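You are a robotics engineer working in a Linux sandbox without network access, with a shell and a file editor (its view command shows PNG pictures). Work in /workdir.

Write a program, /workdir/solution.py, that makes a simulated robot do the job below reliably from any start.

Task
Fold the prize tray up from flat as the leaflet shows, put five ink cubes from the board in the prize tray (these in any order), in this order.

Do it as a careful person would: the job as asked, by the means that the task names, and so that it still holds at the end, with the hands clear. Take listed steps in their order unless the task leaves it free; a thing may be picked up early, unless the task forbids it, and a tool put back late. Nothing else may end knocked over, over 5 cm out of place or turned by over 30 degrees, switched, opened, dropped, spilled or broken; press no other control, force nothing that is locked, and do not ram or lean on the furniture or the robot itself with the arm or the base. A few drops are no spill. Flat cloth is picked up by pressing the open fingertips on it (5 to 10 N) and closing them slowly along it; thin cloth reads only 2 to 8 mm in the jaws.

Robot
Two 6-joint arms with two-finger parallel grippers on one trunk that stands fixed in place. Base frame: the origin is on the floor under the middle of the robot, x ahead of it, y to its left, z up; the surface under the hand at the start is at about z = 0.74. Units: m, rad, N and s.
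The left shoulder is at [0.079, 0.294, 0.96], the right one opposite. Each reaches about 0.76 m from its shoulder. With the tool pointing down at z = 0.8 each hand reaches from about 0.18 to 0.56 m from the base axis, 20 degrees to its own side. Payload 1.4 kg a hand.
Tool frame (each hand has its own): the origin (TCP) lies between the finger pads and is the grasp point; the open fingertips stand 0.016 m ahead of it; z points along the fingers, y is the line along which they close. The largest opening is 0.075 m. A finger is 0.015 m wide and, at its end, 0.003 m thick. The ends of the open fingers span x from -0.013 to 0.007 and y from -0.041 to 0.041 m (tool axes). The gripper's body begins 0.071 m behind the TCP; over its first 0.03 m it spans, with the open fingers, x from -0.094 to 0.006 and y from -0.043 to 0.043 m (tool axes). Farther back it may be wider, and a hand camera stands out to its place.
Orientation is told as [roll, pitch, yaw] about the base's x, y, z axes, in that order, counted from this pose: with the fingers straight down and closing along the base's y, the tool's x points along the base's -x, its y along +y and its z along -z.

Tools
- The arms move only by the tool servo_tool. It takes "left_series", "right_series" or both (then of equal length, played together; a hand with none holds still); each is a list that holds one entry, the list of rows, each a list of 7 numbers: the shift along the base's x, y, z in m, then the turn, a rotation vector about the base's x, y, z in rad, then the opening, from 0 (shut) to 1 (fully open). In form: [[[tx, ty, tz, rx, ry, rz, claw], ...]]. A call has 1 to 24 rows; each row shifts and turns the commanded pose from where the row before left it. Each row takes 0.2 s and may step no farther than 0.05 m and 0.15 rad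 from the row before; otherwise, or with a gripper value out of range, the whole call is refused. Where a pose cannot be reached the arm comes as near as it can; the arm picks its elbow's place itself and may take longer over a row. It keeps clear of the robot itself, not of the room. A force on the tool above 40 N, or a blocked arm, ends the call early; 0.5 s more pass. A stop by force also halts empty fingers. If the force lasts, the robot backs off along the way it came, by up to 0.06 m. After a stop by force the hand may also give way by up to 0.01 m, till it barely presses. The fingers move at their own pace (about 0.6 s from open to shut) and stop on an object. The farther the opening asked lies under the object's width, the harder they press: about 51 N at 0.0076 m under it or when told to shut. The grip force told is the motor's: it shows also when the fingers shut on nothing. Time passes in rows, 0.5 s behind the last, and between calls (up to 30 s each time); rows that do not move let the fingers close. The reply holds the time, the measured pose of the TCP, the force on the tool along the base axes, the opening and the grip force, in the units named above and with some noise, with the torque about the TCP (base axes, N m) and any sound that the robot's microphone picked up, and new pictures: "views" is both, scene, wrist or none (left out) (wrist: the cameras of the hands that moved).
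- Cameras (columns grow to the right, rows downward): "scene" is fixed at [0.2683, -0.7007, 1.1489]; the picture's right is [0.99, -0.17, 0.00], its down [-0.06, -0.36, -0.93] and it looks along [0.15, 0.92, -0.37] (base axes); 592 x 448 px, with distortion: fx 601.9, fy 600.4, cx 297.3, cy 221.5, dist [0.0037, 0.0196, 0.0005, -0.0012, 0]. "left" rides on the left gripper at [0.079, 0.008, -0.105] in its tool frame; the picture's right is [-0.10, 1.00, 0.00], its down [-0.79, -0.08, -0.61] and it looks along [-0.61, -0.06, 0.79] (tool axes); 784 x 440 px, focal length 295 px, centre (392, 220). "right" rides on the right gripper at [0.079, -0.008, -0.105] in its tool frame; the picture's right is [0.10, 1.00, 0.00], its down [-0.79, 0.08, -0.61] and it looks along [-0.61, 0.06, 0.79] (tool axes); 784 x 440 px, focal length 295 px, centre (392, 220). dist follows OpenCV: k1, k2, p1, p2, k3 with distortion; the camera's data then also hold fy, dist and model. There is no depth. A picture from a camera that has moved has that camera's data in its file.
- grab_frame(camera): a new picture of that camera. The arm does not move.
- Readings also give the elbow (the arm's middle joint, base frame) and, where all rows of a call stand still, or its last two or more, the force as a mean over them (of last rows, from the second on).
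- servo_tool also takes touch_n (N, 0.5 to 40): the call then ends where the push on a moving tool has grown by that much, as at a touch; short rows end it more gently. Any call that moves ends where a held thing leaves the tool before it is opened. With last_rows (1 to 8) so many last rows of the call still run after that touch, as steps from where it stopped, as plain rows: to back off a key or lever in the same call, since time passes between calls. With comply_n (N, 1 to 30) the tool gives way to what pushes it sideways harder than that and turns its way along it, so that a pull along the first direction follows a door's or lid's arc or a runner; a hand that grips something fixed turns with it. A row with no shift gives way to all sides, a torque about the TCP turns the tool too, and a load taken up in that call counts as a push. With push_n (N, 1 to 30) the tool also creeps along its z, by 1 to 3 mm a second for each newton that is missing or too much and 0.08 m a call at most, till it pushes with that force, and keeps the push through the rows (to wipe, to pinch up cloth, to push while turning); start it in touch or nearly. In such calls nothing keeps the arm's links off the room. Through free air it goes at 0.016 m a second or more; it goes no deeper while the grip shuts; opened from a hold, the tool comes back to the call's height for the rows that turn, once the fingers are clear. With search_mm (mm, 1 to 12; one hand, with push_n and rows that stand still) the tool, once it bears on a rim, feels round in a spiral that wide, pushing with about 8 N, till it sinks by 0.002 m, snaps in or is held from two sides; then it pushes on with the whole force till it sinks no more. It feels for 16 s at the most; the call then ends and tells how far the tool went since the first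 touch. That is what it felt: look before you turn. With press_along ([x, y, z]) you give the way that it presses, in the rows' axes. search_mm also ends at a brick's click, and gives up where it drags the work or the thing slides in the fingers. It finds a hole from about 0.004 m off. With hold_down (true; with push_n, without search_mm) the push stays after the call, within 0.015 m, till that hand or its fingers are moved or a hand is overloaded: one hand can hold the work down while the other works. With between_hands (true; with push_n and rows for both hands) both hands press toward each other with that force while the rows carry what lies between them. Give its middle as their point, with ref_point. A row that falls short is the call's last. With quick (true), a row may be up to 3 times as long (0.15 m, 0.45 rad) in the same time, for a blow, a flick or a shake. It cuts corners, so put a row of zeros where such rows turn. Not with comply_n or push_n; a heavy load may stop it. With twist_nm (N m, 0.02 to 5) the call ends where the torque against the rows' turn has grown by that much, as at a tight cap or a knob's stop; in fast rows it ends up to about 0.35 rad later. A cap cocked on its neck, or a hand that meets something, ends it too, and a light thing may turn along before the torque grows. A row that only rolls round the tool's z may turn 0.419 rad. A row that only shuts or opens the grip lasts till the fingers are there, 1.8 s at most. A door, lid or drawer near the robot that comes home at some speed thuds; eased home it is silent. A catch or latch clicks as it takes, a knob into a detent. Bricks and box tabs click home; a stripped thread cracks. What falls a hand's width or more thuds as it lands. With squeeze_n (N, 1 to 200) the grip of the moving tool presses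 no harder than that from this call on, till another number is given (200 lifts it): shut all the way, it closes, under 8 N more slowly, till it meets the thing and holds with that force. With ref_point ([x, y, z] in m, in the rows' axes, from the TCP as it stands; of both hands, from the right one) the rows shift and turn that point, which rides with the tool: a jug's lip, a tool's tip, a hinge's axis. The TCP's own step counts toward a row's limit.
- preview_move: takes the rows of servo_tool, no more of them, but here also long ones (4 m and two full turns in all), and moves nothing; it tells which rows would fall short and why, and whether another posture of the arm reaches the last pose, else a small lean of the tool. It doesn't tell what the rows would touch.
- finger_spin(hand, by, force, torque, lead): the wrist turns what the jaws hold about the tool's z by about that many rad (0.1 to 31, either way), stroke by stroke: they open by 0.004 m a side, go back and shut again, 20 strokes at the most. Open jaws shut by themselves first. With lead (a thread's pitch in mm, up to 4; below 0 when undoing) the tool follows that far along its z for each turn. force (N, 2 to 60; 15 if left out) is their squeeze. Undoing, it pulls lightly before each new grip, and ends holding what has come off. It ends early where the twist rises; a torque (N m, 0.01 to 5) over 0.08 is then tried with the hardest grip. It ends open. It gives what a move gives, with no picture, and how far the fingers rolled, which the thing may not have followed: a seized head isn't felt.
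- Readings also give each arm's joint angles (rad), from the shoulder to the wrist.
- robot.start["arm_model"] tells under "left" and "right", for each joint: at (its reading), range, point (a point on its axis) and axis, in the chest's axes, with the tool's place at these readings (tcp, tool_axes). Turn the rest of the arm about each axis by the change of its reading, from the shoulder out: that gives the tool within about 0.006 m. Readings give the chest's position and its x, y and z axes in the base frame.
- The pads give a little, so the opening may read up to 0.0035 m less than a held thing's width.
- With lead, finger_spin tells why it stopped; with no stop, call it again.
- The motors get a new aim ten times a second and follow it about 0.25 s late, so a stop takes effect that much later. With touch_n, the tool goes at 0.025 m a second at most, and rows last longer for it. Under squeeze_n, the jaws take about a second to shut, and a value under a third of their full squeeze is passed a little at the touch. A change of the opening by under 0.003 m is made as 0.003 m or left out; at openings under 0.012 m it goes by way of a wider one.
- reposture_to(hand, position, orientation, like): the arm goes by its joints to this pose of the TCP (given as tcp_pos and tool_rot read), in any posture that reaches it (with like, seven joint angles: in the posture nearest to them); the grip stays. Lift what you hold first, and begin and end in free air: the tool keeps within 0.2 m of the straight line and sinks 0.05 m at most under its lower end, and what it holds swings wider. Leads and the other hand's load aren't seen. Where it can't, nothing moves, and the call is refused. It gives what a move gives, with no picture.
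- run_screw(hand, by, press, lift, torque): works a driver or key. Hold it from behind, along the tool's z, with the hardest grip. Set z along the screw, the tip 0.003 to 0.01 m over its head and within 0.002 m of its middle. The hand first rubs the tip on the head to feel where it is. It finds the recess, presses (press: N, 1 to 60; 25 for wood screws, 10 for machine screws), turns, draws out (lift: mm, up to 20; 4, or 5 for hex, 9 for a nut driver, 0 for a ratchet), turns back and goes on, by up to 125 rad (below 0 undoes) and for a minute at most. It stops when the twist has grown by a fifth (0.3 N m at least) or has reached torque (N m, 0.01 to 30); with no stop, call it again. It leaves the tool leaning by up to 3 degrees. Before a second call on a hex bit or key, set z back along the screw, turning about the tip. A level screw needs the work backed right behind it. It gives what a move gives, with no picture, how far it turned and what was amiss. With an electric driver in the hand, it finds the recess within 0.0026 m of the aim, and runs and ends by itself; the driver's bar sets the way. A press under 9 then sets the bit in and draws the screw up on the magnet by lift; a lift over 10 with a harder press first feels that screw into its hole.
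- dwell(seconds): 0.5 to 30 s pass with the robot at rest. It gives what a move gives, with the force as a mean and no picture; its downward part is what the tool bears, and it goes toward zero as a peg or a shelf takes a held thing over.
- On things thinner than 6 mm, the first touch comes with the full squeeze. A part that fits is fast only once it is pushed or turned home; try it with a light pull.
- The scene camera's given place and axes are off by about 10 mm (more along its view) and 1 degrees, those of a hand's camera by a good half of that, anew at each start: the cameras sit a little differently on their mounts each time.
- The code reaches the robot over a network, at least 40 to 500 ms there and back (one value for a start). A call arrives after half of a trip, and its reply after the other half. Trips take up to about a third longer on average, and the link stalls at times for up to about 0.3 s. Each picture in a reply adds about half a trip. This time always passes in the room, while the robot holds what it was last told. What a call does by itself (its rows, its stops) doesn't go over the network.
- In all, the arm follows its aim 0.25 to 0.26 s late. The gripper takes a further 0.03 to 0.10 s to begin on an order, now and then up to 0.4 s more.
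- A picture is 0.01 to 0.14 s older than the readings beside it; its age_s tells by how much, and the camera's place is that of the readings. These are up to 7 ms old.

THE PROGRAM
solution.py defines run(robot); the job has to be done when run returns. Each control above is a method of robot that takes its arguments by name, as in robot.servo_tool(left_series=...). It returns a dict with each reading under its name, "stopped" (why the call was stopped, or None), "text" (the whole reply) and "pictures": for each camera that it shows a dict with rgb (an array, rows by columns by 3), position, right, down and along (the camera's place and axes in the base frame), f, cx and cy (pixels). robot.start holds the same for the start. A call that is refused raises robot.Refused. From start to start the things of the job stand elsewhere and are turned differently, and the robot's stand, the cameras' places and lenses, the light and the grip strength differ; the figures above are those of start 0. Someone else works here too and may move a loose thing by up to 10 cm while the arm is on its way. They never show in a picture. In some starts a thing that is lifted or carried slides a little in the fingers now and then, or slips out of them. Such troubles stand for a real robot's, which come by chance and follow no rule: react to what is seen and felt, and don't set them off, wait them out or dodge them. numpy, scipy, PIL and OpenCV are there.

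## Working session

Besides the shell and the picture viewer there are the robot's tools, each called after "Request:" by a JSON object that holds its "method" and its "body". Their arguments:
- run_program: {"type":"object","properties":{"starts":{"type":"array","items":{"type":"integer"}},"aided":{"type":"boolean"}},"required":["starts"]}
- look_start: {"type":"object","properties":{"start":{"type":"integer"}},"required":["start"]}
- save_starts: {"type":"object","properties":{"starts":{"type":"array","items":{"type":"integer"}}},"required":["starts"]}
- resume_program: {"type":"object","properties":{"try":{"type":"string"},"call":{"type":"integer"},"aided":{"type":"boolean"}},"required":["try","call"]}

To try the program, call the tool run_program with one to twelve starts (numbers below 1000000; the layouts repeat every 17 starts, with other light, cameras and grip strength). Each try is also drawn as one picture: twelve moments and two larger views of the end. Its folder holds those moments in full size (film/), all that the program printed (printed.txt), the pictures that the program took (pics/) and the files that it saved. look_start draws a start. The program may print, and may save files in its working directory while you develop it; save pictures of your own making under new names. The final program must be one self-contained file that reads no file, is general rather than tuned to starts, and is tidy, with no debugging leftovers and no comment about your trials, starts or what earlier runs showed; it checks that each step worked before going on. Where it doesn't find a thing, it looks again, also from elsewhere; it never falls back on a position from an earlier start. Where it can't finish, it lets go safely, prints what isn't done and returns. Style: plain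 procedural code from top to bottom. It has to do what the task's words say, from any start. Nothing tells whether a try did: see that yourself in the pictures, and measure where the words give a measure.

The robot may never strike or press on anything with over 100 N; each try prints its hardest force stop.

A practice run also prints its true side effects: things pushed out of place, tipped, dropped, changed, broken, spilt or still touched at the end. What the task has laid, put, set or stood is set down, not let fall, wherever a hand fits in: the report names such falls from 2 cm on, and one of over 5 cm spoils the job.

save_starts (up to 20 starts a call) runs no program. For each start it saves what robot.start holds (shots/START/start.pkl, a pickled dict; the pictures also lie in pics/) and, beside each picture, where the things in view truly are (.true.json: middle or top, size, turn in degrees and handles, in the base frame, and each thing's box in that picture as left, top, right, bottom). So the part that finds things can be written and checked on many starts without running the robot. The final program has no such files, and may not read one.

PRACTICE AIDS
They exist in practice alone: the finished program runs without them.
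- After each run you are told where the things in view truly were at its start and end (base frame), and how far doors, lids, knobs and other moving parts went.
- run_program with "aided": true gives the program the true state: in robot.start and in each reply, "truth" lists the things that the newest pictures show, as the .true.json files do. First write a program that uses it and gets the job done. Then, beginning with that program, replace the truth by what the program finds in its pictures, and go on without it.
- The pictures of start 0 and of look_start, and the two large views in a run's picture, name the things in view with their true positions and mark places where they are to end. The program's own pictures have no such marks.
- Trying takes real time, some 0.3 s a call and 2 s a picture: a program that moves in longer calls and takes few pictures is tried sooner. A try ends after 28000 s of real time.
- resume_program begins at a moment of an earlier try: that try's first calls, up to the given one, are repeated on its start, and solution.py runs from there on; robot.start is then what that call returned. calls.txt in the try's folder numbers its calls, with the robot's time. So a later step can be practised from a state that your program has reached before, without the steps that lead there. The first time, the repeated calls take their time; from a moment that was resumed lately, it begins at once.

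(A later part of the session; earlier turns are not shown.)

Request:
{"method": "run_program", "body": {"starts": [77,76,69,71,74,79,81,84,83,94], "aided": true}}

```text
start 77: the program ran to its end; ended at 1633 s after 667 calls; force stops 0; side effects: none; picture: runs/074_start77/film.png
truly, at the start (base frame, m): prize tray middle [0.386, 0.108, 0.741], turned -119.0 degrees; ink cube middle [0.306, -0.131, 0.76], turned 102.0 degrees; prize tray inside top [0.39, 0.106, 0.742], turned -119.0 degrees; ink cube middle [0.38, -0.082, 0.76], turned 100.0 degrees; ink cube middle [0.39, -0.159, 0.76], turned 94.0 degrees; ink cube middle [0.47, -0.148, 0.76], turned 101.0 degrees; ink cube middle [0.459, -0.071, 0.76], turned 93.0 degrees; prize tray front wall middle [0.312, 0.15, 0.741], turned to 0.0 degrees (shut 90.0, open 0.0); board middle [0.385, -0.12, 0.745], turned 98.0 degrees; prize tray right front ear middle [0.253, 0.044, 0.741], turned to 0.0 degrees (shut 90.0, open 0.0); prize tray right outer wall middle [0.328, 0.005, 0.741], turned to 0.0 degrees (shut 90.0, open 0.0); prize tray right wall top middle [0.316, -0.016, 0.741], turned to 0.0 degrees (shut 90.0, open 0.0); prize tray right inner wall middle [0.305, -0.037, 0.741], turned to 0.0 degrees (shut 90.0, open 0.0); prize tray back wall middle [0.461, 0.066, 0.741], turned to 0.0 degrees (shut 90.0, open 0.0); leaf-stamped t-shirt middle [0.448, -0.356, 0.77], its own corners (two of the hem, then the upper outer ends) [[0.467, -0.308, 0.742], [0.462, -0.373, 0.741], [0.465, -0.44, 0.741], [0.409, -0.294, 0.741]], the middle of its top edge [0.437, -0.409, 0.767], 21% lying open; prize tray left front ear middle [0.372, 0.255, 0.741], turned to 0.0 degrees (shut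 90.0, open 0.0)
truly, at the end (base frame, m): prize tray middle [0.389, 0.127, 0.741], turned 88.0 degrees; ink cube middle [0.365, 0.18, 0.752], turned 88.0 degrees; prize tray inside top [0.385, 0.127, 0.742], turned 88.0 degrees; ink cube middle [0.415, 0.176, 0.752], turned 88.0 degrees; ink cube middle [0.365, 0.128, 0.752], turned 178.0 degrees; ink cube middle [0.413, 0.129, 0.752], turned 87.0 degrees; ink cube middle [0.366, 0.08, 0.752], turned 69.0 degrees; leaf-stamped t-shirt middle [0.448, -0.356, 0.77], its own corners (two of the hem, then the upper outer ends) [[0.467, -0.308, 0.742], [0.462, -0.373, 0.741], [0.465, -0.44, 0.741], [0.409, -0.294, 0.741]], the middle of its top edge [0.437, -0.409, 0.767], 21% lying open; prize tray right wall top middle [0.392, 0.221, 0.785], turned to 88.5 degrees (shut 90.0, open 0.0); prize tray right back ear middle [0.356, 0.222, 0.761], turned to 89.6 degrees (shut 90.0, open 0.0); prize tray right outer wall middle [0.392, 0.223, 0.763], turned to 89.4 degrees (shut 90.0, open 0.0); prize tray right inner wall middle [0.392, 0.218, 0.763], turned to 91.6 degrees (shut 90.0, open 0.0); prize tray back wall middle [0.326, 0.129, 0.763], turned to 90.0 degrees (shut 90.0, open 0.0); folded yellow t-shirt middle [0.4, -0.665, 0.771], turned -89.0 degrees; folded yellow t-shirt middle [0.41, -0.661, 0.75], turned -91.0 degrees; board middle [0.386, -0.118, 0.745], turned 96.0 degrees
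truly, parts that move: prize tray front wall turns from 90 (shut) to 0 (open) degrees: 0 at the start, 0 to 139.4 on the way, 89.8 at the end; prize tray right front ear turns from 90 (shut) to 0 (open) degrees: 0 at the start, -4.3 to 147.3 on the way, 89.6 at the end; prize tray right outer wall turns from 90 (shut) to 0 (open) degrees: 0 at the start, -0.3 to 90.2 on the way, 89.4 at the end; prize tray right wall top turns from 90 (shut) to 0 (open) degrees: 0 at the start, -1.2 to 128.7 on the way, 88.5 at the end; prize tray right inner wall turns from 90 (shut) to 0 (open) degrees: 0 at the start, -13.9 to 108.7 on the way, 91.6 at the end; prize tray back wall turns from 90 (shut) to 0 (open) degrees: 0 at the start, 0 to 144.8 on the way, 90 at the end; prize tray left front ear turns from 90 (shut) to 0 (open) degrees: 0 at the start, -4.3 to 152.6 on the way, 89.6 at the end; prize tray left outer wall turns from 90 (shut) to 0 (open) degrees: 0 at the start, -0.2 to 90.7 on the way, 89.4 at the end
Trying again, as the tray does not come into clear view.
The tray is folded and latched, and the five ink cubes are in it.

start 76: the program ran to its end; ended at 1638 s after 764 calls; force stops 3, the hardest at 40 N; side effects: none; picture: runs/074_start76/film.png
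truly, at the start (base frame, m): prize tray middle [0.364, 0.239, 0.741], turned 111.0 degrees; ink cube middle [0.378, -0.171, 0.76], turned -103.0 degrees; prize tray inside top [0.36, 0.238, 0.742], turned 111.0 degrees; ink cube middle [0.465, -0.155, 0.76], turned -101.0 degrees; ink cube middle [0.301, -0.15, 0.76], turned -110.0 degrees; ink cube middle [0.399, -0.096, 0.76], turned -109.0 degrees; ink cube middle [0.321, -0.075, 0.76], turned -102.0 degrees; board middle [0.388, -0.134, 0.745], turned -105.0 degrees; prize tray left outer wall middle [0.406, 0.129, 0.741], turned to 0.0 degrees (shut 90.0, open 0.0); prize tray back wall middle [0.284, 0.208, 0.741], turned to 0.0 degrees (shut 90.0, open 0.0); prize tray left wall top middle [0.415, 0.106, 0.741], turned to 0.0 degrees (shut 90.0, open 0.0); prize tray front wall middle [0.444, 0.27, 0.741], turned to 0.0 degrees (shut 90.0, open 0.0); prize tray left back ear middle [0.329, 0.096, 0.741], turned to 0.0 degrees (shut 90.0, open 0.0); prize tray left front ear middle [0.486, 0.157, 0.741], turned to 0.0 degrees (shut 90.0, open 0.0); prize tray left inner wall middle [0.424, 0.084, 0.741], turned to 0.0 degrees (shut 90.0, open 0.0); prize tray right outer wall middle [0.321, 0.349, 0.741], turned to 0.0 degrees (shut 90.0, open 0.0)
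truly, at the end (base frame, m): prize tray middle [0.371, 0.151, 0.741], turned -94.0 degrees; ink cube middle [0.349, 0.201, 0.752], turned -94.0 degrees; prize tray inside top [0.375, 0.15, 0.742], turned -94.0 degrees; ink cube middle [0.395, 0.201, 0.752], turned -93.0 degrees; ink cube middle [0.347, 0.157, 0.752], turned -96.0 degrees; ink cube middle [0.395, 0.151, 0.752], turned -22.0 degrees; ink cube middle [0.347, 0.11, 0.752], turned 70.0 degrees; prize tray left wall top middle [0.377, 0.244, 0.785], turned to 90.0 degrees (shut 90.0, open 0.0); prize tray left front ear middle [0.34, 0.246, 0.762], turned to 89.5 degrees (shut 90.0, open 0.0); prize tray left outer wall middle [0.377, 0.247, 0.763], turned to 89.4 degrees (shut 90.0, open 0.0); prize tray left inner wall middle [0.376, 0.242, 0.763], turned to 90.3 degrees (shut 90.0, open 0.0); leaf-stamped t-shirt middle [0.448, -0.356, 0.77], its own corners (two of the hem, then the upper outer ends) [[0.467, -0.308, 0.742], [0.462, -0.373, 0.741], [0.465, -0.44, 0.741], [0.409, -0.294, 0.741]], the middle of its top edge [0.437, -0.409, 0.767], 21% lying open; prize tray front wall middle [0.307, 0.155, 0.763], turned to 89.0 degrees (shut 90.0, open 0.0); prize tray back wall middle [0.434, 0.147, 0.763], turned to 90.6 degrees (shut 90.0, open 0.0); folded yellow t-shirt middle [0.4, -0.665, 0.771], turned -89.0 degrees; folded yellow t-shirt middle [0.41, -0.661, 0.75], turned -91.0 degrees
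truly, parts that move: prize tray left outer wall turns from 90 (shut) to 0 (open) degrees: 0 at the start, -0.3 to 90.2 on the way, 89.4 at the end; prize tray back wall turns from 90 (shut) to 0 (open) degrees: 0 at the start, 0 to 141.2 on the way, 90.6 at the end; prize tray left wall top turns from 90 (shut) to 0 (open) degrees: 0 at the start, -2.4 to 116.7 on the way, 90 at the end; prize tray front wall turns from 90 (shut) to 0 (open) degrees: 0 at the start, 0 to 147.3 on the way, 89 at the end; prize tray left back ear turns from 90 (shut) to 0 (open) degrees: 0 at the start, -7.9 to 147.6 on the way, 89.6 at the end; prize tray left front ear turns from 90 (shut) to 0 (open) degrees: 0 at the start, -22.9 to 155.7 on the way, 89.5 at the end; prize tray left inner wall turns from 90 (shut) to 0 (open) degrees: 0 at the start, -0.2 to 121.6 on the way, 90.3 at the end; prize tray right outer wall turns from 90 (shut) to 0 (open) degrees: 0 at the start, -0.3 to 90.7 on the way, 89.4 at the end
The tray is folded and latched, and the five ink cubes are in it.

start 69: the program ran to its end; ended at 1441 s after 692 calls; force stops 4, the hardest at 40 N; side effects: none; picture: runs/074_start69/film.png
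truly, at the start (base frame, m): prize tray middle [0.468, 0.127, 0.741], turned -110.0 degrees; ink cube middle [0.38, -0.225, 0.76], turned -102.0 degrees; prize tray inside top [0.471, 0.126, 0.742], turned -110.0 degrees; ink cube middle [0.469, -0.158, 0.76], turned -101.0 degrees; ink cube middle [0.39, -0.147, 0.76], turned -94.0 degrees; ink cube middle [0.544, -0.207, 0.76], turned -93.0 degrees; ink cube middle [0.459, -0.235, 0.76], turned -95.0 degrees; board middle [0.464, -0.196, 0.745], turned -97.0 degrees; prize tray right front ear middle [0.347, 0.042, 0.741], turned to 0.0 degrees (shut 90.0, open 0.0); prize tray front wall middle [0.387, 0.157, 0.741], turned to 0.0 degrees (shut 90.0, open 0.0); prize tray right outer wall middle [0.428, 0.017, 0.741], turned to 0.0 degrees (shut 90.0, open 0.0); prize tray right wall top middle [0.419, -0.006, 0.741], turned to 0.0 degrees (shut 90.0, open 0.0); prize tray right inner wall middle [0.411, -0.029, 0.741], turned to 0.0 degrees (shut 90.0, open 0.0); leaf-stamped t-shirt middle [0.548, -0.456, 0.77], its own corners (two of the hem, then the upper outer ends) [[0.567, -0.408, 0.742], [0.562, -0.473, 0.741], [0.565, -0.54, 0.741], [0.509, -0.394, 0.741]], the middle of its top edge [0.537, -0.509, 0.767], 21% lying open; prize tray right back ear middle [0.506, -0.015, 0.741], turned to 0.0 degrees (shut 90.0, open 0.0); prize tray left front ear middle [0.43, 0.27, 0.741], turned to 0.0 degrees (shut 90.0, open 0.0)
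truly, at the end (base frame, m): prize tray middle [0.386, 0.138, 0.741], turned 90.0 degrees; ink cube middle [0.405, 0.187, 0.752], turned 1.0 degrees; prize tray inside top [0.382, 0.138, 0.742], turned 90.0 degrees; ink cube middle [0.362, 0.188, 0.752], turned -1.0 degrees; ink cube middle [0.408, 0.141, 0.752], turned -19.0 degrees; ink cube middle [0.359, 0.142, 0.752], turned 0.0 degrees; ink cube middle [0.407, 0.092, 0.752], turned -1.0 degrees; prize tray right wall top middle [0.386, 0.232, 0.785], turned to 87.3 degrees (shut 90.0, open 0.0); prize tray right outer wall middle [0.386, 0.234, 0.763], turned to 89.4 degrees (shut 90.0, open 0.0); prize tray right inner wall middle [0.386, 0.229, 0.764], turned to 91.7 degrees (shut 90.0, open 0.0); leaf-stamped t-shirt middle [0.548, -0.456, 0.77], its own corners (two of the hem, then the upper outer ends) [[0.567, -0.408, 0.742], [0.562, -0.473, 0.741], [0.565, -0.54, 0.741], [0.509, -0.394, 0.741]], the middle of its top edge [0.537, -0.509, 0.767], 21% lying open; prize tray back wall middle [0.322, 0.138, 0.763], turned to 90.4 degrees (shut 90.0, open 0.0); board middle [0.464, -0.196, 0.745], turned -97.0 degrees; prize tray front wall middle [0.449, 0.138, 0.763], turned to 90.4 degrees (shut 90.0, open 0.0); prize tray left wall top middle [0.385, 0.044, 0.785], turned to 86.5 degrees (shut 90.0, open 0.0); prize tray left inner wall middle [0.385, 0.047, 0.764], turned to 92.5 degrees (shut 90.0, open 0.0)
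truly, parts that move: prize tray right front ear turns from 90 (shut) to 0 (open) degrees: 0 at the start, -5.3 to 146.1 on the way, 89.6 at the end; prize tray front wall turns from 90 (shut) to 0 (open) degrees: 0 at the start, 0 to 139.9 on the way, 90.4 at the end; prize tray right outer wall turns from 90 (shut) to 0 (open) degrees: 0 at the start, -0.4 to 90.3 on the way, 89.4 at the end; prize tray right wall top turns from 90 (shut) to 0 (open) degrees: 0 at the start, -0.1 to 116.8 on the way, 87.3 at the end; prize tray right inner wall turns from 90 (shut) to 0 (open) degrees: 0 at the start, -0.1 to 108.2 on the way, 91.7 at the end; prize tray right back ear turns from 90 (shut) to 0 (open) degrees: 0 at the start, -14 to 154.7 on the way, 89.6 at the end; prize tray left front ear turns from 90 (shut) to 0 (open) degrees: 0 at the start, -5.3 to 151.3 on the way, 89.6 at the end; prize tray left outer wall turns from 90 (shut) to 0 (open) degrees: 0 at the start, -0.2 to 92.4 on the way, 89.4 at the end
The tray is folded and latched, and the five ink cubes are in it.

start 71: the program ran to its end; ended at 1841 s after 834 calls; force stops 3, the hardest at 40 N; side effects: none; picture: runs/074_start71/film.png
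truly, at the start (base frame, m): prize tray middle [0.371, 0.154, 0.741], turned 85.0 degrees; ink cube middle [0.402, -0.154, 0.76], turned 73.0 degrees; prize tray inside top [0.367, 0.154, 0.742], turned 85.0 degrees; ink cube middle [0.308, -0.213, 0.76], turned 74.0 degrees; ink cube middle [0.324, -0.137, 0.76], turned 80.0 degrees; ink cube middle [0.238, -0.158, 0.76], turned 82.0 degrees; ink cube middle [0.386, -0.23, 0.76], turned 81.0 degrees; prize tray left back ear middle [0.276, 0.041, 0.741], turned to 0.0 degrees (shut 90.0, open 0.0); prize tray left outer wall middle [0.36, 0.036, 0.741], turned to 0.0 degrees (shut 90.0, open 0.0); prize tray back wall middle [0.286, 0.162, 0.741], turned to 0.0 degrees (shut 90.0, open 0.0); prize tray left wall top middle [0.358, 0.012, 0.741], turned to 0.0 degrees (shut 90.0, open 0.0); prize tray left inner wall middle [0.356, -0.012, 0.741], turned to 0.0 degrees (shut 90.0, open 0.0); prize tray left front ear middle [0.443, 0.026, 0.741], turned to 0.0 degrees (shut 90.0, open 0.0); prize tray front wall middle [0.456, 0.146, 0.741], turned to 0.0 degrees (shut 90.0, open 0.0); board middle [0.316, -0.175, 0.745], turned 78.0 degrees; prize tray right outer wall middle [0.382, 0.271, 0.741], turned to 0.0 degrees (shut 90.0, open 0.0)
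truly, at the end (base frame, m): prize tray middle [0.379, 0.155, 0.741], turned -91.0 degrees; ink cube middle [0.355, 0.206, 0.752], turned 179.0 degrees; prize tray inside top [0.383, 0.155, 0.742], turned -91.0 degrees; ink cube middle [0.404, 0.205, 0.752], turned 178.0 degrees; ink cube middle [0.353, 0.158, 0.752], turned 178.0 degrees; ink cube middle [0.399, 0.157, 0.752], turned 90.0 degrees; ink cube middle [0.351, 0.113, 0.752], turned 179.0 degrees; leaf-stamped t-shirt middle [0.398, -0.406, 0.77], its own corners (two of the hem, then the upper outer ends) [[0.417, -0.358, 0.742], [0.412, -0.423, 0.741], [0.415, -0.49, 0.741], [0.359, -0.344, 0.741]], the middle of its top edge [0.387, -0.459, 0.767], 21% lying open; prize tray left wall top middle [0.382, 0.248, 0.785], turned to 90.0 degrees (shut 90.0, open 0.0); prize tray left front ear middle [0.346, 0.249, 0.762], turned to 89.6 degrees (shut 90.0, open 0.0); prize tray left outer wall middle [0.382, 0.251, 0.763], turned to 89.4 degrees (shut 90.0, open 0.0); prize tray left inner wall middle [0.382, 0.246, 0.763], turned to 90.3 degrees (shut 90.0, open 0.0); board middle [0.316, -0.175, 0.745], turned 78.0 degrees; prize tray front wall middle [0.316, 0.156, 0.763], turned to 89.4 degrees (shut 90.0, open 0.0); prize tray back wall middle [0.443, 0.153, 0.763], turned to 89.7 degrees (shut 90.0, open 0.0); folded yellow t-shirt middle [0.35, -0.715, 0.771], turned -89.0 degrees
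truly, parts that move: prize tray left back ear turns from 90 (shut) to 0 (open) degrees: 0 at the start, -8.1 to 148.9 on the way, 89.6 at the end; prize tray left outer wall turns from 90 (shut) to 0 (open) degrees: 0 at the start, -0.2 to 90.2 on the way, 89.4 at the end; prize tray back wall turns from 90 (shut) to 0 (open) degrees: 0 at the start, 0 to 141.4 on the way, 89.7 at the end; prize tray left wall top turns from 90 (shut) to 0 (open) degrees: 0 at the start, -4.2 to 140 on the way, 90 at the end; prize tray left inner wall turns from 90 (shut) to 0 (open) degrees: 0 at the start, -23.8 to 109.9 on the way, 90.3 at the end; prize tray left front ear turns from 90 (shut) to 0 (open) degrees: 0 at the start, -27 to 154.7 on the way, 89.6 at the end; prize tray front wall turns from 90 (shut) to 0 (open) degrees: 0 at the start, 0 to 148.6 on the way, 89.4 at the end; prize tray right outer wall turns from 90 (shut) to 0 (open) degrees: 0 at the start, -0.2 to 90.5 on the way, 89.4 at the end
Trying again, as an end wall has not latched.
The tray is folded and latched, and the five ink cubes are in it.

start 74: the program ran to its end; ended at 1592 s after 707 calls; force stops 3, the hardest at 40 N; side effects: none; picture: runs/074_start74/film.png
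truly, at the start (base frame, m): prize tray middle [0.453, 0.238, 0.741], turned -83.0 degrees; ink cube middle [0.393, -0.052, 0.76], turned -89.0 degrees; prize tray inside top [0.457, 0.238, 0.742], turned -83.0 degrees; ink cube middle [0.474, -0.014, 0.76], turned -87.0 degrees; ink cube middle [0.313, -0.051, 0.76], turned -96.0 degrees; ink cube middle [0.394, 0.026, 0.76], turned -95.0 degrees; ink cube middle [0.314, 0.027, 0.76], turned -88.0 degrees; board middle [0.394, -0.013, 0.745], turned -91.0 degrees; leaf-stamped t-shirt middle [0.448, -0.256, 0.77], its own corners (two of the hem, then the upper outer ends) [[0.467, -0.208, 0.742], [0.462, -0.273, 0.741], [0.465, -0.34, 0.741], [0.409, -0.194, 0.741]], the middle of its top edge [0.437, -0.309, 0.767], 21% lying open; prize tray front wall middle [0.368, 0.228, 0.741], turned to 0.0 degrees (shut 90.0, open 0.0); prize tray right front ear middle [0.384, 0.108, 0.741], turned to 0.0 degrees (shut 90.0, open 0.0); prize tray right inner wall middle [0.473, 0.073, 0.741], turned to -0.0 degrees (shut 90.0, open 0.0); prize tray right wall top middle [0.47, 0.097, 0.741], turned to -0.0 degrees (shut 90.0, open 0.0); prize tray left front ear middle [0.355, 0.348, 0.741], turned to 0.0 degrees (shut 90.0, open 0.0); prize tray right outer wall middle [0.467, 0.121, 0.741], turned to -0.0 degrees (shut 90.0, open 0.0); prize tray left outer wall middle [0.439, 0.355, 0.741], turned to 0.0 degrees (shut 90.0, open 0.0)
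truly, at the end (base frame, m): prize tray middle [0.393, 0.27, 0.741], turned 91.0 degrees; ink cube middle [0.415, 0.323, 0.752], turned 1.0 degrees; prize tray inside top [0.389, 0.27, 0.742], turned 91.0 degrees; ink cube middle [0.362, 0.321, 0.752], turned 1.0 degrees; ink cube middle [0.413, 0.273, 0.752], turned 1.0 degrees; ink cube middle [0.364, 0.275, 0.752], turned 1.0 degrees; ink cube middle [0.417, 0.225, 0.752], turned -89.0 degrees; prize tray right wall top middle [0.392, 0.364, 0.785], turned to 86.2 degrees (shut 90.0, open 0.0); prize tray right back ear middle [0.356, 0.363, 0.762], turned to 89.5 degrees (shut 90.0, open 0.0); prize tray right outer wall middle [0.392, 0.366, 0.763], turned to 89.4 degrees (shut 90.0, open 0.0); prize tray right inner wall middle [0.392, 0.361, 0.764], turned to 92.8 degrees (shut 90.0, open 0.0); prize tray right front ear middle [0.428, 0.364, 0.762], turned to 89.5 degrees (shut 90.0, open 0.0); prize tray back wall middle [0.329, 0.269, 0.763], turned to 89.4 degrees (shut 90.0, open 0.0); folded yellow t-shirt middle [0.4, -0.565, 0.771], turned -89.0 degrees; leaf-stamped t-shirt middle [0.448, -0.256, 0.77], its own corners (two of the hem, then the upper outer ends) [[0.467, -0.208, 0.742], [0.462, -0.273, 0.741], [0.465, -0.34, 0.741], [0.409, -0.194, 0.741]], the middle of its top edge [0.437, -0.309, 0.767], 21% lying open; folded yellow t-shirt middle [0.41, -0.561, 0.75], turned -91.0 degrees
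truly, parts that move: prize tray front wall turns from 90 (shut) to 0 (open) degrees: 0 at the start, 0 to 140.9 on the way, 89.4 at the end; prize tray right front ear turns from 90 (shut) to 0 (open) degrees: 0 at the start, -7.2 to 145.9 on the way, 89.5 at the end; prize tray right inner wall turns from 90 (shut) to 0 (open) degrees: -0 at the start, -0.1 to 114.9 on the way, 92.8 at the end; prize tray right wall top turns from 90 (shut) to 0 (open) degrees: -0 at the start, -1.3 to 112.6 on the way, 86.2 at the end; prize tray left front ear turns from 90 (shut) to 0 (open) degrees: 0 at the start, -7.2 to 148.5 on the way, 89.5 at the end; prize tray right outer wall turns from 90 (shut) to 0 (open) degrees: -0 at the start, -0.3 to 90.1 on the way, 89.4 at the end; prize tray left outer wall turns from 90 (shut) to 0 (open) degrees: 0 at the start, -0.3 to 92.5 on the way, 89.4 at the end; prize tray back wall turns from 90 (shut) to 0 (open) degrees: 0 at the start, 0 to 144.4 on the way, 89.4 at the end
The tray is folded and latched, and the five ink cubes are in it.

start 79: the program ran to its end; ended at 1941 s after 937 calls; force stops 4, the hardest at 41 N; side effects: none; picture: runs/074_start79/film.png
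truly, at the start (base frame, m): prize tray middle [0.393, 0.31, 0.741], turned 60.0 degrees; ink cube middle [0.38, 0.046, 0.76], turned -103.0 degrees; prize tray inside top [0.389, 0.312, 0.742], turned 60.0 degrees; ink cube middle [0.368, -0.031, 0.76], turned -97.0 degrees; ink cube middle [0.289, -0.018, 0.76], turned -104.0 degrees; ink cube middle [0.453, -0.006, 0.76], turned -95.0 degrees; ink cube middle [0.301, 0.059, 0.76], turned -96.0 degrees; prize tray left outer wall middle [0.333, 0.208, 0.741], turned to 0.0 degrees (shut 90.0, open 0.0); prize tray left back ear middle [0.259, 0.248, 0.741], turned to 0.0 degrees (shut 90.0, open 0.0); folded yellow t-shirt middle [0.4, -0.565, 0.771], turned -89.0 degrees; prize tray left wall top middle [0.321, 0.187, 0.741], turned to 0.0 degrees (shut 90.0, open 0.0); leaf-stamped t-shirt middle [0.448, -0.256, 0.77], its own corners (two of the hem, then the upper outer ends) [[0.467, -0.208, 0.742], [0.462, -0.273, 0.741], [0.465, -0.34, 0.741], [0.409, -0.194, 0.741]], the middle of its top edge [0.437, -0.309, 0.767], 21% lying open; prize tray left inner wall middle [0.308, 0.166, 0.741], turned to 0.0 degrees (shut 90.0, open 0.0); folded yellow t-shirt middle [0.41, -0.561, 0.75], turned -91.0 degrees; prize tray back wall middle [0.319, 0.353, 0.741], turned to 0.0 degrees (shut 90.0, open 0.0); prize tray left front ear middle [0.404, 0.163, 0.741], turned to 0.0 degrees (shut 90.0, open 0.0)
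truly, at the end (base frame, m): prize tray middle [0.368, 0.303, 0.741], turned -89.0 degrees; ink cube middle [0.392, 0.355, 0.752], turned 2.0 degrees; prize tray inside top [0.372, 0.303, 0.742], turned -89.0 degrees; ink cube middle [0.343, 0.355, 0.752], turned 2.0 degrees; ink cube middle [0.388, 0.305, 0.752], turned 2.0 degrees; ink cube middle [0.342, 0.301, 0.752], turned 92.0 degrees; ink cube middle [0.392, 0.256, 0.752], turned -90.0 degrees; prize tray left wall top middle [0.366, 0.396, 0.785], turned to 86.2 degrees (shut 90.0, open 0.0); prize tray left inner wall middle [0.366, 0.394, 0.764], turned to 92.8 degrees (shut 90.0, open 0.0); prize tray left outer wall middle [0.366, 0.399, 0.763], turned to 89.4 degrees (shut 90.0, open 0.0); prize tray front wall middle [0.305, 0.301, 0.763], turned to 90.6 degrees (shut 90.0, open 0.0); prize tray back wall middle [0.431, 0.304, 0.763], turned to 90.6 degrees (shut 90.0, open 0.0); prize tray right wall top middle [0.37, 0.209, 0.785], turned to 96.6 degrees (shut 90.0, open 0.0); folded yellow t-shirt middle [0.4, -0.565, 0.771], turned -89.0 degrees; prize tray right front ear middle [0.335, 0.208, 0.761], turned to 89.6 degrees (shut 90.0, open 0.0); prize tray right inner wall middle [0.37, 0.212, 0.763], turned to 82.4 degrees (shut 90.0, open 0.0)
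truly, parts that move: prize tray left outer wall turns from 90 (shut) to 0 (open) degrees: 0 at the start, -0.3 to 90.3 on the way, 89.4 at the end; prize tray left back ear turns from 90 (shut) to 0 (open) degrees: 0 at the start, -4.3 to 145.4 on the way, 89.6 at the end; prize tray left wall top turns from 90 (shut) to 0 (open) degrees: 0 at the start, -0.1 to 87.9 on the way, 86.2 at the end; prize tray left inner wall turns from 90 (shut) to 0 (open) degrees: 0 at the start, -0.4 to 108.4 on the way, 92.8 at the end; prize tray back wall turns from 90 (shut) to 0 (open) degrees: 0 at the start, 0 to 139.4 on the way, 90.6 at the end; prize tray left front ear turns from 90 (shut) to 0 (open) degrees: 0 at the start, -13.1 to 150.1 on the way, 89.6 at the end; prize tray front wall turns from 90 (shut) to 0 (open) degrees: 0 at the start, 0 to 143.8 on the way, 90.6 at the end; prize tray right outer wall turns from 90 (shut) to 0 (open) degrees: 0 at the start, -0.2 to 93.3 on the way, 89.4 at the end
Trying again, as the right hand cannot reach a place that it needs.
The right hand has trouble getting clear: the right hand cannot reach a place that it needs.
The tray is folded and latched, and the five ink cubes are in it.

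start 81: the program ran to its end; ended at 1754 s after 781 calls; force stops 2, the hardest at 40 N; side effects: none; picture: runs/074_start81/film.png
truly, at the start (base frame, m): prize tray middle [0.433, 0.167, 0.741], turned -86.0 degrees; ink cube middle [0.501, -0.124, 0.76], turned -100.0 degrees; prize tray inside top [0.437, 0.167, 0.742], turned -86.0 degrees; ink cube middle [0.576, -0.171, 0.76], turned -92.0 degrees; ink cube middle [0.421, -0.116, 0.76], turned -93.0 degrees; ink cube middle [0.413, -0.194, 0.76], turned -101.0 degrees; ink cube middle [0.492, -0.202, 0.76], turned -94.0 degrees; prize tray front wall middle [0.348, 0.161, 0.741], turned to 0.0 degrees (shut 90.0, open 0.0); prize tray right front ear middle [0.357, 0.04, 0.741], turned to 0.0 degrees (shut 90.0, open 0.0); prize tray right outer wall middle [0.441, 0.049, 0.741], turned to 0.0 degrees (shut 90.0, open 0.0); board middle [0.497, -0.163, 0.745], turned -96.0 degrees; prize tray right wall top middle [0.442, 0.025, 0.741], turned to 0.0 degrees (shut 90.0, open 0.0); prize tray right inner wall middle [0.444, 0.001, 0.741], turned to 0.0 degrees (shut 90.0, open 0.0); prize tray left front ear middle [0.341, 0.282, 0.741], turned to 0.0 degrees (shut 90.0, open 0.0); prize tray left outer wall middle [0.426, 0.284, 0.741], turned to 0.0 degrees (shut 90.0, open 0.0); prize tray back wall middle [0.519, 0.172, 0.741], turned to 0.0 degrees (shut 90.0, open 0.0)
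truly, at the end (base frame, m): prize tray middle [0.388, 0.16, 0.741], turned 91.0 degrees; ink cube middle [0.41, 0.21, 0.752], turned -90.0 degrees; prize tray inside top [0.384, 0.16, 0.742], turned 91.0 degrees; ink cube middle [0.366, 0.213, 0.752], turned -17.0 degrees; ink cube middle [0.412, 0.166, 0.752], turned 1.0 degrees; ink cube middle [0.363, 0.162, 0.752], turned 2.0 degrees; ink cube middle [0.411, 0.112, 0.752], turned 1.0 degrees; prize tray right wall top middle [0.387, 0.254, 0.785], turned to 86.5 degrees (shut 90.0, open 0.0); prize tray right back ear middle [0.351, 0.254, 0.762], turned to 89.5 degrees (shut 90.0, open 0.0); prize tray right outer wall middle [0.387, 0.256, 0.763], turned to 89.4 degrees (shut 90.0, open 0.0); prize tray right inner wall middle [0.387, 0.251, 0.764], turned to 92.5 degrees (shut 90.0, open 0.0); prize tray back wall middle [0.324, 0.16, 0.763], turned to 89.3 degrees (shut 90.0, open 0.0); leaf-stamped t-shirt middle [0.548, -0.406, 0.77], its own corners (two of the hem, then the upper outer ends) [[0.567, -0.358, 0.742], [0.562, -0.423, 0.741], [0.565, -0.49, 0.741], [0.509, -0.344, 0.741]], the middle of its top edge [0.537, -0.459, 0.767], 21% lying open; prize tray front wall middle [0.451, 0.161, 0.763], turned to 90.6 degrees (shut 90.0, open 0.0); board middle [0.497, -0.163, 0.745], turned -96.0 degrees; prize tray left wall top middle [0.389, 0.067, 0.785], turned to 90.7 degrees (shut 90.0, open 0.0)
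truly, parts that move: prize tray front wall turns from 90 (shut) to 0 (open) degrees: 0 at the start, 0 to 138.9 on the way, 90.6 at the end; prize tray right front ear turns from 90 (shut) to 0 (open) degrees: 0 at the start, -4.3 to 154.3 on the way, 89.6 at the end; prize tray right outer wall turns from 90 (shut) to 0 (open) degrees: 0 at the start, -0.2 to 90.4 on the way, 89.4 at the end; prize tray right wall top turns from 90 (shut) to 0 (open) degrees: 0 at the start, -0.1 to 106.1 on the way, 86.5 at the end; prize tray right inner wall turns from 90 (shut) to 0 (open) degrees: 0 at the start, 0 to 113.7 on the way, 92.5 at the end; prize tray left front ear turns from 90 (shut) to 0 (open) degrees: 0 at the start, -4.3 to 152 on the way, 89.6 at the end; prize tray left outer wall turns from 90 (shut) to 0 (open) degrees: 0 at the start, -0.5 to 90.5 on the way, 89.4 at the end; prize tray back wall turns from 90 (shut) to 0 (open) degrees: 0 at the start, 0 to 144.7 on the way, 89.3 at the end
The tray is folded and latched, and the five ink cubes are in it.

start 84: the program ran to its end; ended at 1192 s after 571 calls; force stops 0; side effects: none; picture: runs/074_start84/film.png
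truly, at the start (base frame, m): prize tray middle [0.427, 0.168, 0.741], turned -28.0 degrees; ink cube middle [0.418, -0.197, 0.76], turned -97.0 degrees; prize tray inside top [0.428, 0.171, 0.742], turned -28.0 degrees; ink cube middle [0.43, -0.12, 0.76], turned -103.0 degrees; ink cube middle [0.503, -0.171, 0.76], turned -95.0 degrees; ink cube middle [0.339, -0.185, 0.76], turned -104.0 degrees; ink cube middle [0.351, -0.108, 0.76], turned -96.0 degrees; prize tray left front ear middle [0.28, 0.151, 0.741], turned to 0.0 degrees (shut 90.0, open 0.0); prize tray front wall middle [0.386, 0.092, 0.741], turned to 0.0 degrees (shut 90.0, open 0.0); board middle [0.424, -0.159, 0.745], turned -99.0 degrees; prize tray left outer wall middle [0.322, 0.223, 0.741], turned to 0.0 degrees (shut 90.0, open 0.0); prize tray left wall top middle [0.301, 0.235, 0.741], turned to 0.0 degrees (shut 90.0, open 0.0); prize tray left inner wall middle [0.28, 0.246, 0.741], turned to 0.0 degrees (shut 90.0, open 0.0); leaf-stamped t-shirt middle [0.498, -0.406, 0.77], its own corners (two of the hem, then the upper outer ends) [[0.517, -0.358, 0.742], [0.512, -0.423, 0.741], [0.515, -0.49, 0.741], [0.459, -0.344, 0.741]], the middle of its top edge [0.487, -0.459, 0.767], 21% lying open; prize tray left back ear middle [0.359, 0.299, 0.741], turned to 0.0 degrees (shut 90.0, open 0.0); prize tray right front ear middle [0.494, 0.037, 0.741], turned to 0.0 degrees (shut 90.0, open 0.0)
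truly, at the end (base frame, m): prize tray middle [0.395, 0.136, 0.741], turned 91.0 degrees; ink cube middle [0.419, 0.185, 0.752], turned -89.0 degrees; prize tray inside top [0.391, 0.136, 0.742], turned 91.0 degrees; ink cube middle [0.373, 0.183, 0.752], turned -89.0 degrees; ink cube middle [0.418, 0.137, 0.752], turned -17.0 degrees; ink cube middle [0.369, 0.139, 0.752], turned 1.0 degrees; ink cube middle [0.418, 0.089, 0.752], turned 0.0 degrees; prize tray right wall top middle [0.394, 0.229, 0.785], turned to 86.2 degrees (shut 90.0, open 0.0); leaf-stamped t-shirt middle [0.498, -0.406, 0.77], its own corners (two of the hem, then the upper outer ends) [[0.517, -0.358, 0.742], [0.512, -0.423, 0.741], [0.515, -0.49, 0.741], [0.459, -0.344, 0.741]], the middle of its top edge [0.487, -0.459, 0.767], 21% lying open; prize tray right back ear middle [0.358, 0.229, 0.761], turned to 89.6 degrees (shut 90.0, open 0.0); prize tray right outer wall middle [0.394, 0.232, 0.763], turned to 89.4 degrees (shut 90.0, open 0.0); prize tray right inner wall middle [0.394, 0.227, 0.764], turned to 92.8 degrees (shut 90.0, open 0.0); prize tray back wall middle [0.332, 0.135, 0.763], turned to 90.6 degrees (shut 90.0, open 0.0); board middle [0.424, -0.159, 0.745], turned -99.0 degrees; prize tray front wall middle [0.459, 0.137, 0.763], turned to 90.6 degrees (shut 90.0, open 0.0); folded yellow t-shirt middle [0.45, -0.715, 0.771], turned -89.0 degrees
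truly, parts that move: prize tray left front ear turns from 90 (shut) to 0 (open) degrees: 0 at the start, -20.3 to 152.2 on the way, 89.6 at the end; prize tray front wall turns from 90 (shut) to 0 (open) degrees: 0 at the start, 0 to 150.5 on the way, 90.6 at the end; prize tray left outer wall turns from 90 (shut) to 0 (open) degrees: 0 at the start, -4.8 to 90.5 on the way, 89.4 at the end; prize tray left wall top turns from 90 (shut) to 0 (open) degrees: 0 at the start, -1 to 106.6 on the way, 90.7 at the end; prize tray left inner wall turns from 90 (shut) to 0 (open) degrees: 0 at the start, -0.1 to 113.2 on the way, 88.4 at the end; prize tray left back ear turns from 90 (shut) to 0 (open) degrees: 0 at the start, -19.3 to 149.2 on the way, 89.6 at the end; prize tray right front ear turns from 90 (shut) to 0 (open) degrees: 0 at the start, -20.3 to 150.1 on the way, 89.6 at the end; prize tray back wall turns from 90 (shut) to 0 (open) degrees: -0 at the start, -0 to 146 on the way, 90.6 at the end
The tray is folded and latched, and the five ink cubes are in it.

start 83: the program ran to its end; ended at 1206 s after 606 calls; force stops 3, the hardest at 40 N; side effects: none; picture: runs/074_start83/film.png
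truly, at the start (base frame, m): prize tray middle [0.394, 0.043, 0.741], turned -112.0 degrees; ink cube middle [0.418, -0.206, 0.76], turned 106.0 degrees; prize tray inside top [0.398, 0.042, 0.742], turned -112.0 degrees; ink cube middle [0.35, -0.263, 0.76], turned 108.0 degrees; ink cube middle [0.495, -0.186, 0.76], turned 99.0 degrees; ink cube middle [0.515, -0.261, 0.76], turned 107.0 degrees; ink cube middle [0.437, -0.281, 0.76], turned 100.0 degrees; prize tray front wall middle [0.315, 0.076, 0.741], turned to 0.0 degrees (shut 90.0, open 0.0); prize tray right front ear middle [0.271, -0.037, 0.741], turned to 0.0 degrees (shut 90.0, open 0.0); board middle [0.428, -0.244, 0.745], turned 104.0 degrees; prize tray right outer wall middle [0.35, -0.066, 0.741], turned to 0.0 degrees (shut 90.0, open 0.0); prize tray right inner wall middle [0.332, -0.111, 0.741], turned to 0.0 degrees (shut 90.0, open 0.0); prize tray right wall top middle [0.341, -0.088, 0.741], turned to 0.0 degrees (shut 90.0, open 0.0); prize tray left front ear middle [0.362, 0.187, 0.741], turned to 0.0 degrees (shut 90.0, open 0.0); prize tray right back ear middle [0.427, -0.101, 0.741], turned to 0.0 degrees (shut 90.0, open 0.0); prize tray left outer wall middle [0.439, 0.153, 0.741], turned to 0.0 degrees (shut 90.0, open 0.0)
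truly, at the end (base frame, m): prize tray middle [0.382, 0.086, 0.741], turned 92.0 degrees; ink cube middle [0.404, 0.142, 0.752], turned -178.0 degrees; prize tray inside top [0.378, 0.086, 0.742], turned 92.0 degrees; ink cube middle [0.359, 0.139, 0.752], turned -177.0 degrees; ink cube middle [0.405, 0.093, 0.752], turned -179.0 degrees; ink cube middle [0.365, 0.085, 0.752], turned 73.0 degrees; ink cube middle [0.404, 0.041, 0.752], turned -158.0 degrees; leaf-stamped t-shirt middle [0.498, -0.456, 0.77], its own corners (two of the hem, then the upper outer ends) [[0.517, -0.408, 0.742], [0.512, -0.473, 0.741], [0.515, -0.54, 0.741], [0.459, -0.394, 0.741]], the middle of its top edge [0.487, -0.509, 0.767], 21% lying open; board middle [0.428, -0.244, 0.745], turned 104.0 degrees; prize tray right wall top middle [0.379, 0.18, 0.785], turned to 89.6 degrees (shut 90.0, open 0.0); prize tray right outer wall middle [0.379, 0.182, 0.763], turned to 89.4 degrees (shut 90.0, open 0.0); prize tray right inner wall middle [0.379, 0.177, 0.763], turned to 89.4 degrees (shut 90.0, open 0.0); prize tray right front ear middle [0.415, 0.181, 0.762], turned to 89.5 degrees (shut 90.0, open 0.0); prize tray back wall middle [0.319, 0.084, 0.763], turned to 90.6 degrees (shut 90.0, open 0.0); prize tray front wall middle [0.446, 0.088, 0.763], turned to 89.4 degrees (shut 90.0, open 0.0); prize tray left wall top middle [0.385, -0.008, 0.785], turned to 92.2 degrees (shut 90.0, open 0.0)
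truly, parts that move: prize tray front wall turns from 90 (shut) to 0 (open) degrees: 0 at the start, 0 to 141.4 on the way, 89.4 at the end; prize tray right front ear turns from 90 (shut) to 0 (open) degrees: 0 at the start, -8.3 to 147.6 on the way, 89.5 at the end; prize tray right outer wall turns from 90 (shut) to 0 (open) degrees: 0 at the start, -0.2 to 90.5 on the way, 89.4 at the end; prize tray right inner wall turns from 90 (shut) to 0 (open) degrees: 0 at the start, -0.1 to 120.3 on the way, 89.4 at the end; prize tray right wall top turns from 90 (shut) to 0 (open) degrees: 0 at the start, -0.6 to 111.8 on the way, 89.6 at the end; prize tray left front ear turns from 90 (shut) to 0 (open) degrees: 0 at the start, -8.3 to 152.7 on the way, 89.5 at the end; prize tray right back ear turns from 90 (shut) to 0 (open) degrees: 0 at the start, -11.1 to 153.5 on the way, 89.6 at the end; prize tray left outer wall turns from 90 (shut) to 0 (open) degrees: 0 at the start, -0.3 to 92.9 on the way, 89.4 at the end
The tray is folded and latched, and the five ink cubes are in it.

start 94: the program ran to its end; ended at 1458 s after 600 calls; force stops 1, the hardest at 40 N; side effects: none; picture: runs/074_start94/film.png
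truly, at the start (base frame, m): prize tray middle [0.386, 0.108, 0.741], turned -119.0 degrees; ink cube middle [0.306, -0.131, 0.76], turned 102.0 degrees; prize tray inside top [0.39, 0.106, 0.742], turned -119.0 degrees; ink cube middle [0.38, -0.082, 0.76], turned 100.0 degrees; ink cube middle [0.39, -0.159, 0.76], turned 94.0 degrees; ink cube middle [0.47, -0.148, 0.76], turned 101.0 degrees; ink cube middle [0.459, -0.071, 0.76], turned 93.0 degrees; board middle [0.385, -0.12, 0.745], turned 98.0 degrees; prize tray front wall middle [0.312, 0.15, 0.741], turned to 0.0 degrees (shut 90.0, open 0.0); prize tray right back ear middle [0.4, -0.039, 0.741], turned to -0.0 degrees (shut 90.0, open 0.0); prize tray right inner wall middle [0.305, -0.037, 0.741], turned to 0.0 degrees (shut 90.0, open 0.0); prize tray right front ear middle [0.253, 0.044, 0.741], turned to 0.0 degrees (shut 90.0, open 0.0); prize tray right wall top middle [0.316, -0.016, 0.741], turned to 0.0 degrees (shut 90.0, open 0.0); prize tray right outer wall middle [0.328, 0.005, 0.741], turned to 0.0 degrees (shut 90.0, open 0.0); leaf-stamped t-shirt middle [0.448, -0.356, 0.77], its own corners (two of the hem, then the upper outer ends) [[0.467, -0.308, 0.742], [0.462, -0.373, 0.741], [0.465, -0.44, 0.741], [0.409, -0.294, 0.741]], the middle of its top edge [0.437, -0.409, 0.767], 21% lying open; prize tray left front ear middle [0.372, 0.255, 0.741], turned to 0.0 degrees (shut 90.0, open 0.0)
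truly, at the end (base frame, m): prize tray middle [0.391, 0.168, 0.741], turned 91.0 degrees; ink cube middle [0.414, 0.217, 0.752], turned 92.0 degrees; prize tray inside top [0.387, 0.168, 0.742], turned 91.0 degrees; ink cube middle [0.361, 0.219, 0.752], turned -179.0 degrees; ink cube middle [0.412, 0.171, 0.752], turned 91.0 degrees; ink cube middle [0.365, 0.177, 0.752], turned -178.0 degrees; ink cube middle [0.414, 0.123, 0.752], turned -178.0 degrees; leaf-stamped t-shirt middle [0.448, -0.356, 0.77], its own corners (two of the hem, then the upper outer ends) [[0.467, -0.308, 0.742], [0.462, -0.373, 0.741], [0.465, -0.44, 0.741], [0.409, -0.294, 0.741]], the middle of its top edge [0.437, -0.409, 0.767], 21% lying open; prize tray right wall top middle [0.389, 0.262, 0.785], turned to 90.5 degrees (shut 90.0, open 0.0); prize tray right outer wall middle [0.389, 0.264, 0.763], turned to 89.4 degrees (shut 90.0, open 0.0); prize tray right inner wall middle [0.389, 0.259, 0.763], turned to 88.6 degrees (shut 90.0, open 0.0); prize tray back wall middle [0.328, 0.167, 0.763], turned to 90.6 degrees (shut 90.0, open 0.0); folded yellow t-shirt middle [0.4, -0.665, 0.771], turned -89.0 degrees; prize tray front wall middle [0.454, 0.17, 0.763], turned to 90.6 degrees (shut 90.0, open 0.0); folded yellow t-shirt middle [0.41, -0.661, 0.75], turned -91.0 degrees; board middle [0.388, -0.115, 0.745], turned 95.0 degrees
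truly, parts that move: prize tray front wall turns from 90 (shut) to 0 (open) degrees: 0 at the start, 0 to 137.9 on the way, 90.6 at the end; prize tray right back ear turns from 90 (shut) to 0 (open) degrees: -0 at the start, -12.5 to 152 on the way, 89.6 at the end; prize tray right inner wall turns from 90 (shut) to 0 (open) degrees: 0 at the start, -0.2 to 122.6 on the way, 88.6 at the end; prize tray right front ear turns from 90 (shut) to 0 (open) degrees: 0 at the start, -1.7 to 147.2 on the way, 89.6 at the end; prize tray right wall top turns from 90 (shut) to 0 (open) degrees: 0 at the start, -0.4 to 104.7 on the way, 90.5 at the end; prize tray right outer wall turns from 90 (shut) to 0 (open) degrees: 0 at the start, -0.2 to 90.5 on the way, 89.4 at the end; prize tray left front ear turns from 90 (shut) to 0 (open) degrees: 0 at the start, -1.7 to 150 on the way, 89.6 at the end; prize tray left outer wall turns from 90 (shut) to 0 (open) degrees: 0 at the start, -0.2 to 91.5 on the way, 89.4 at the end
The tray is folded and latched, and the five ink cubes are in it.
```

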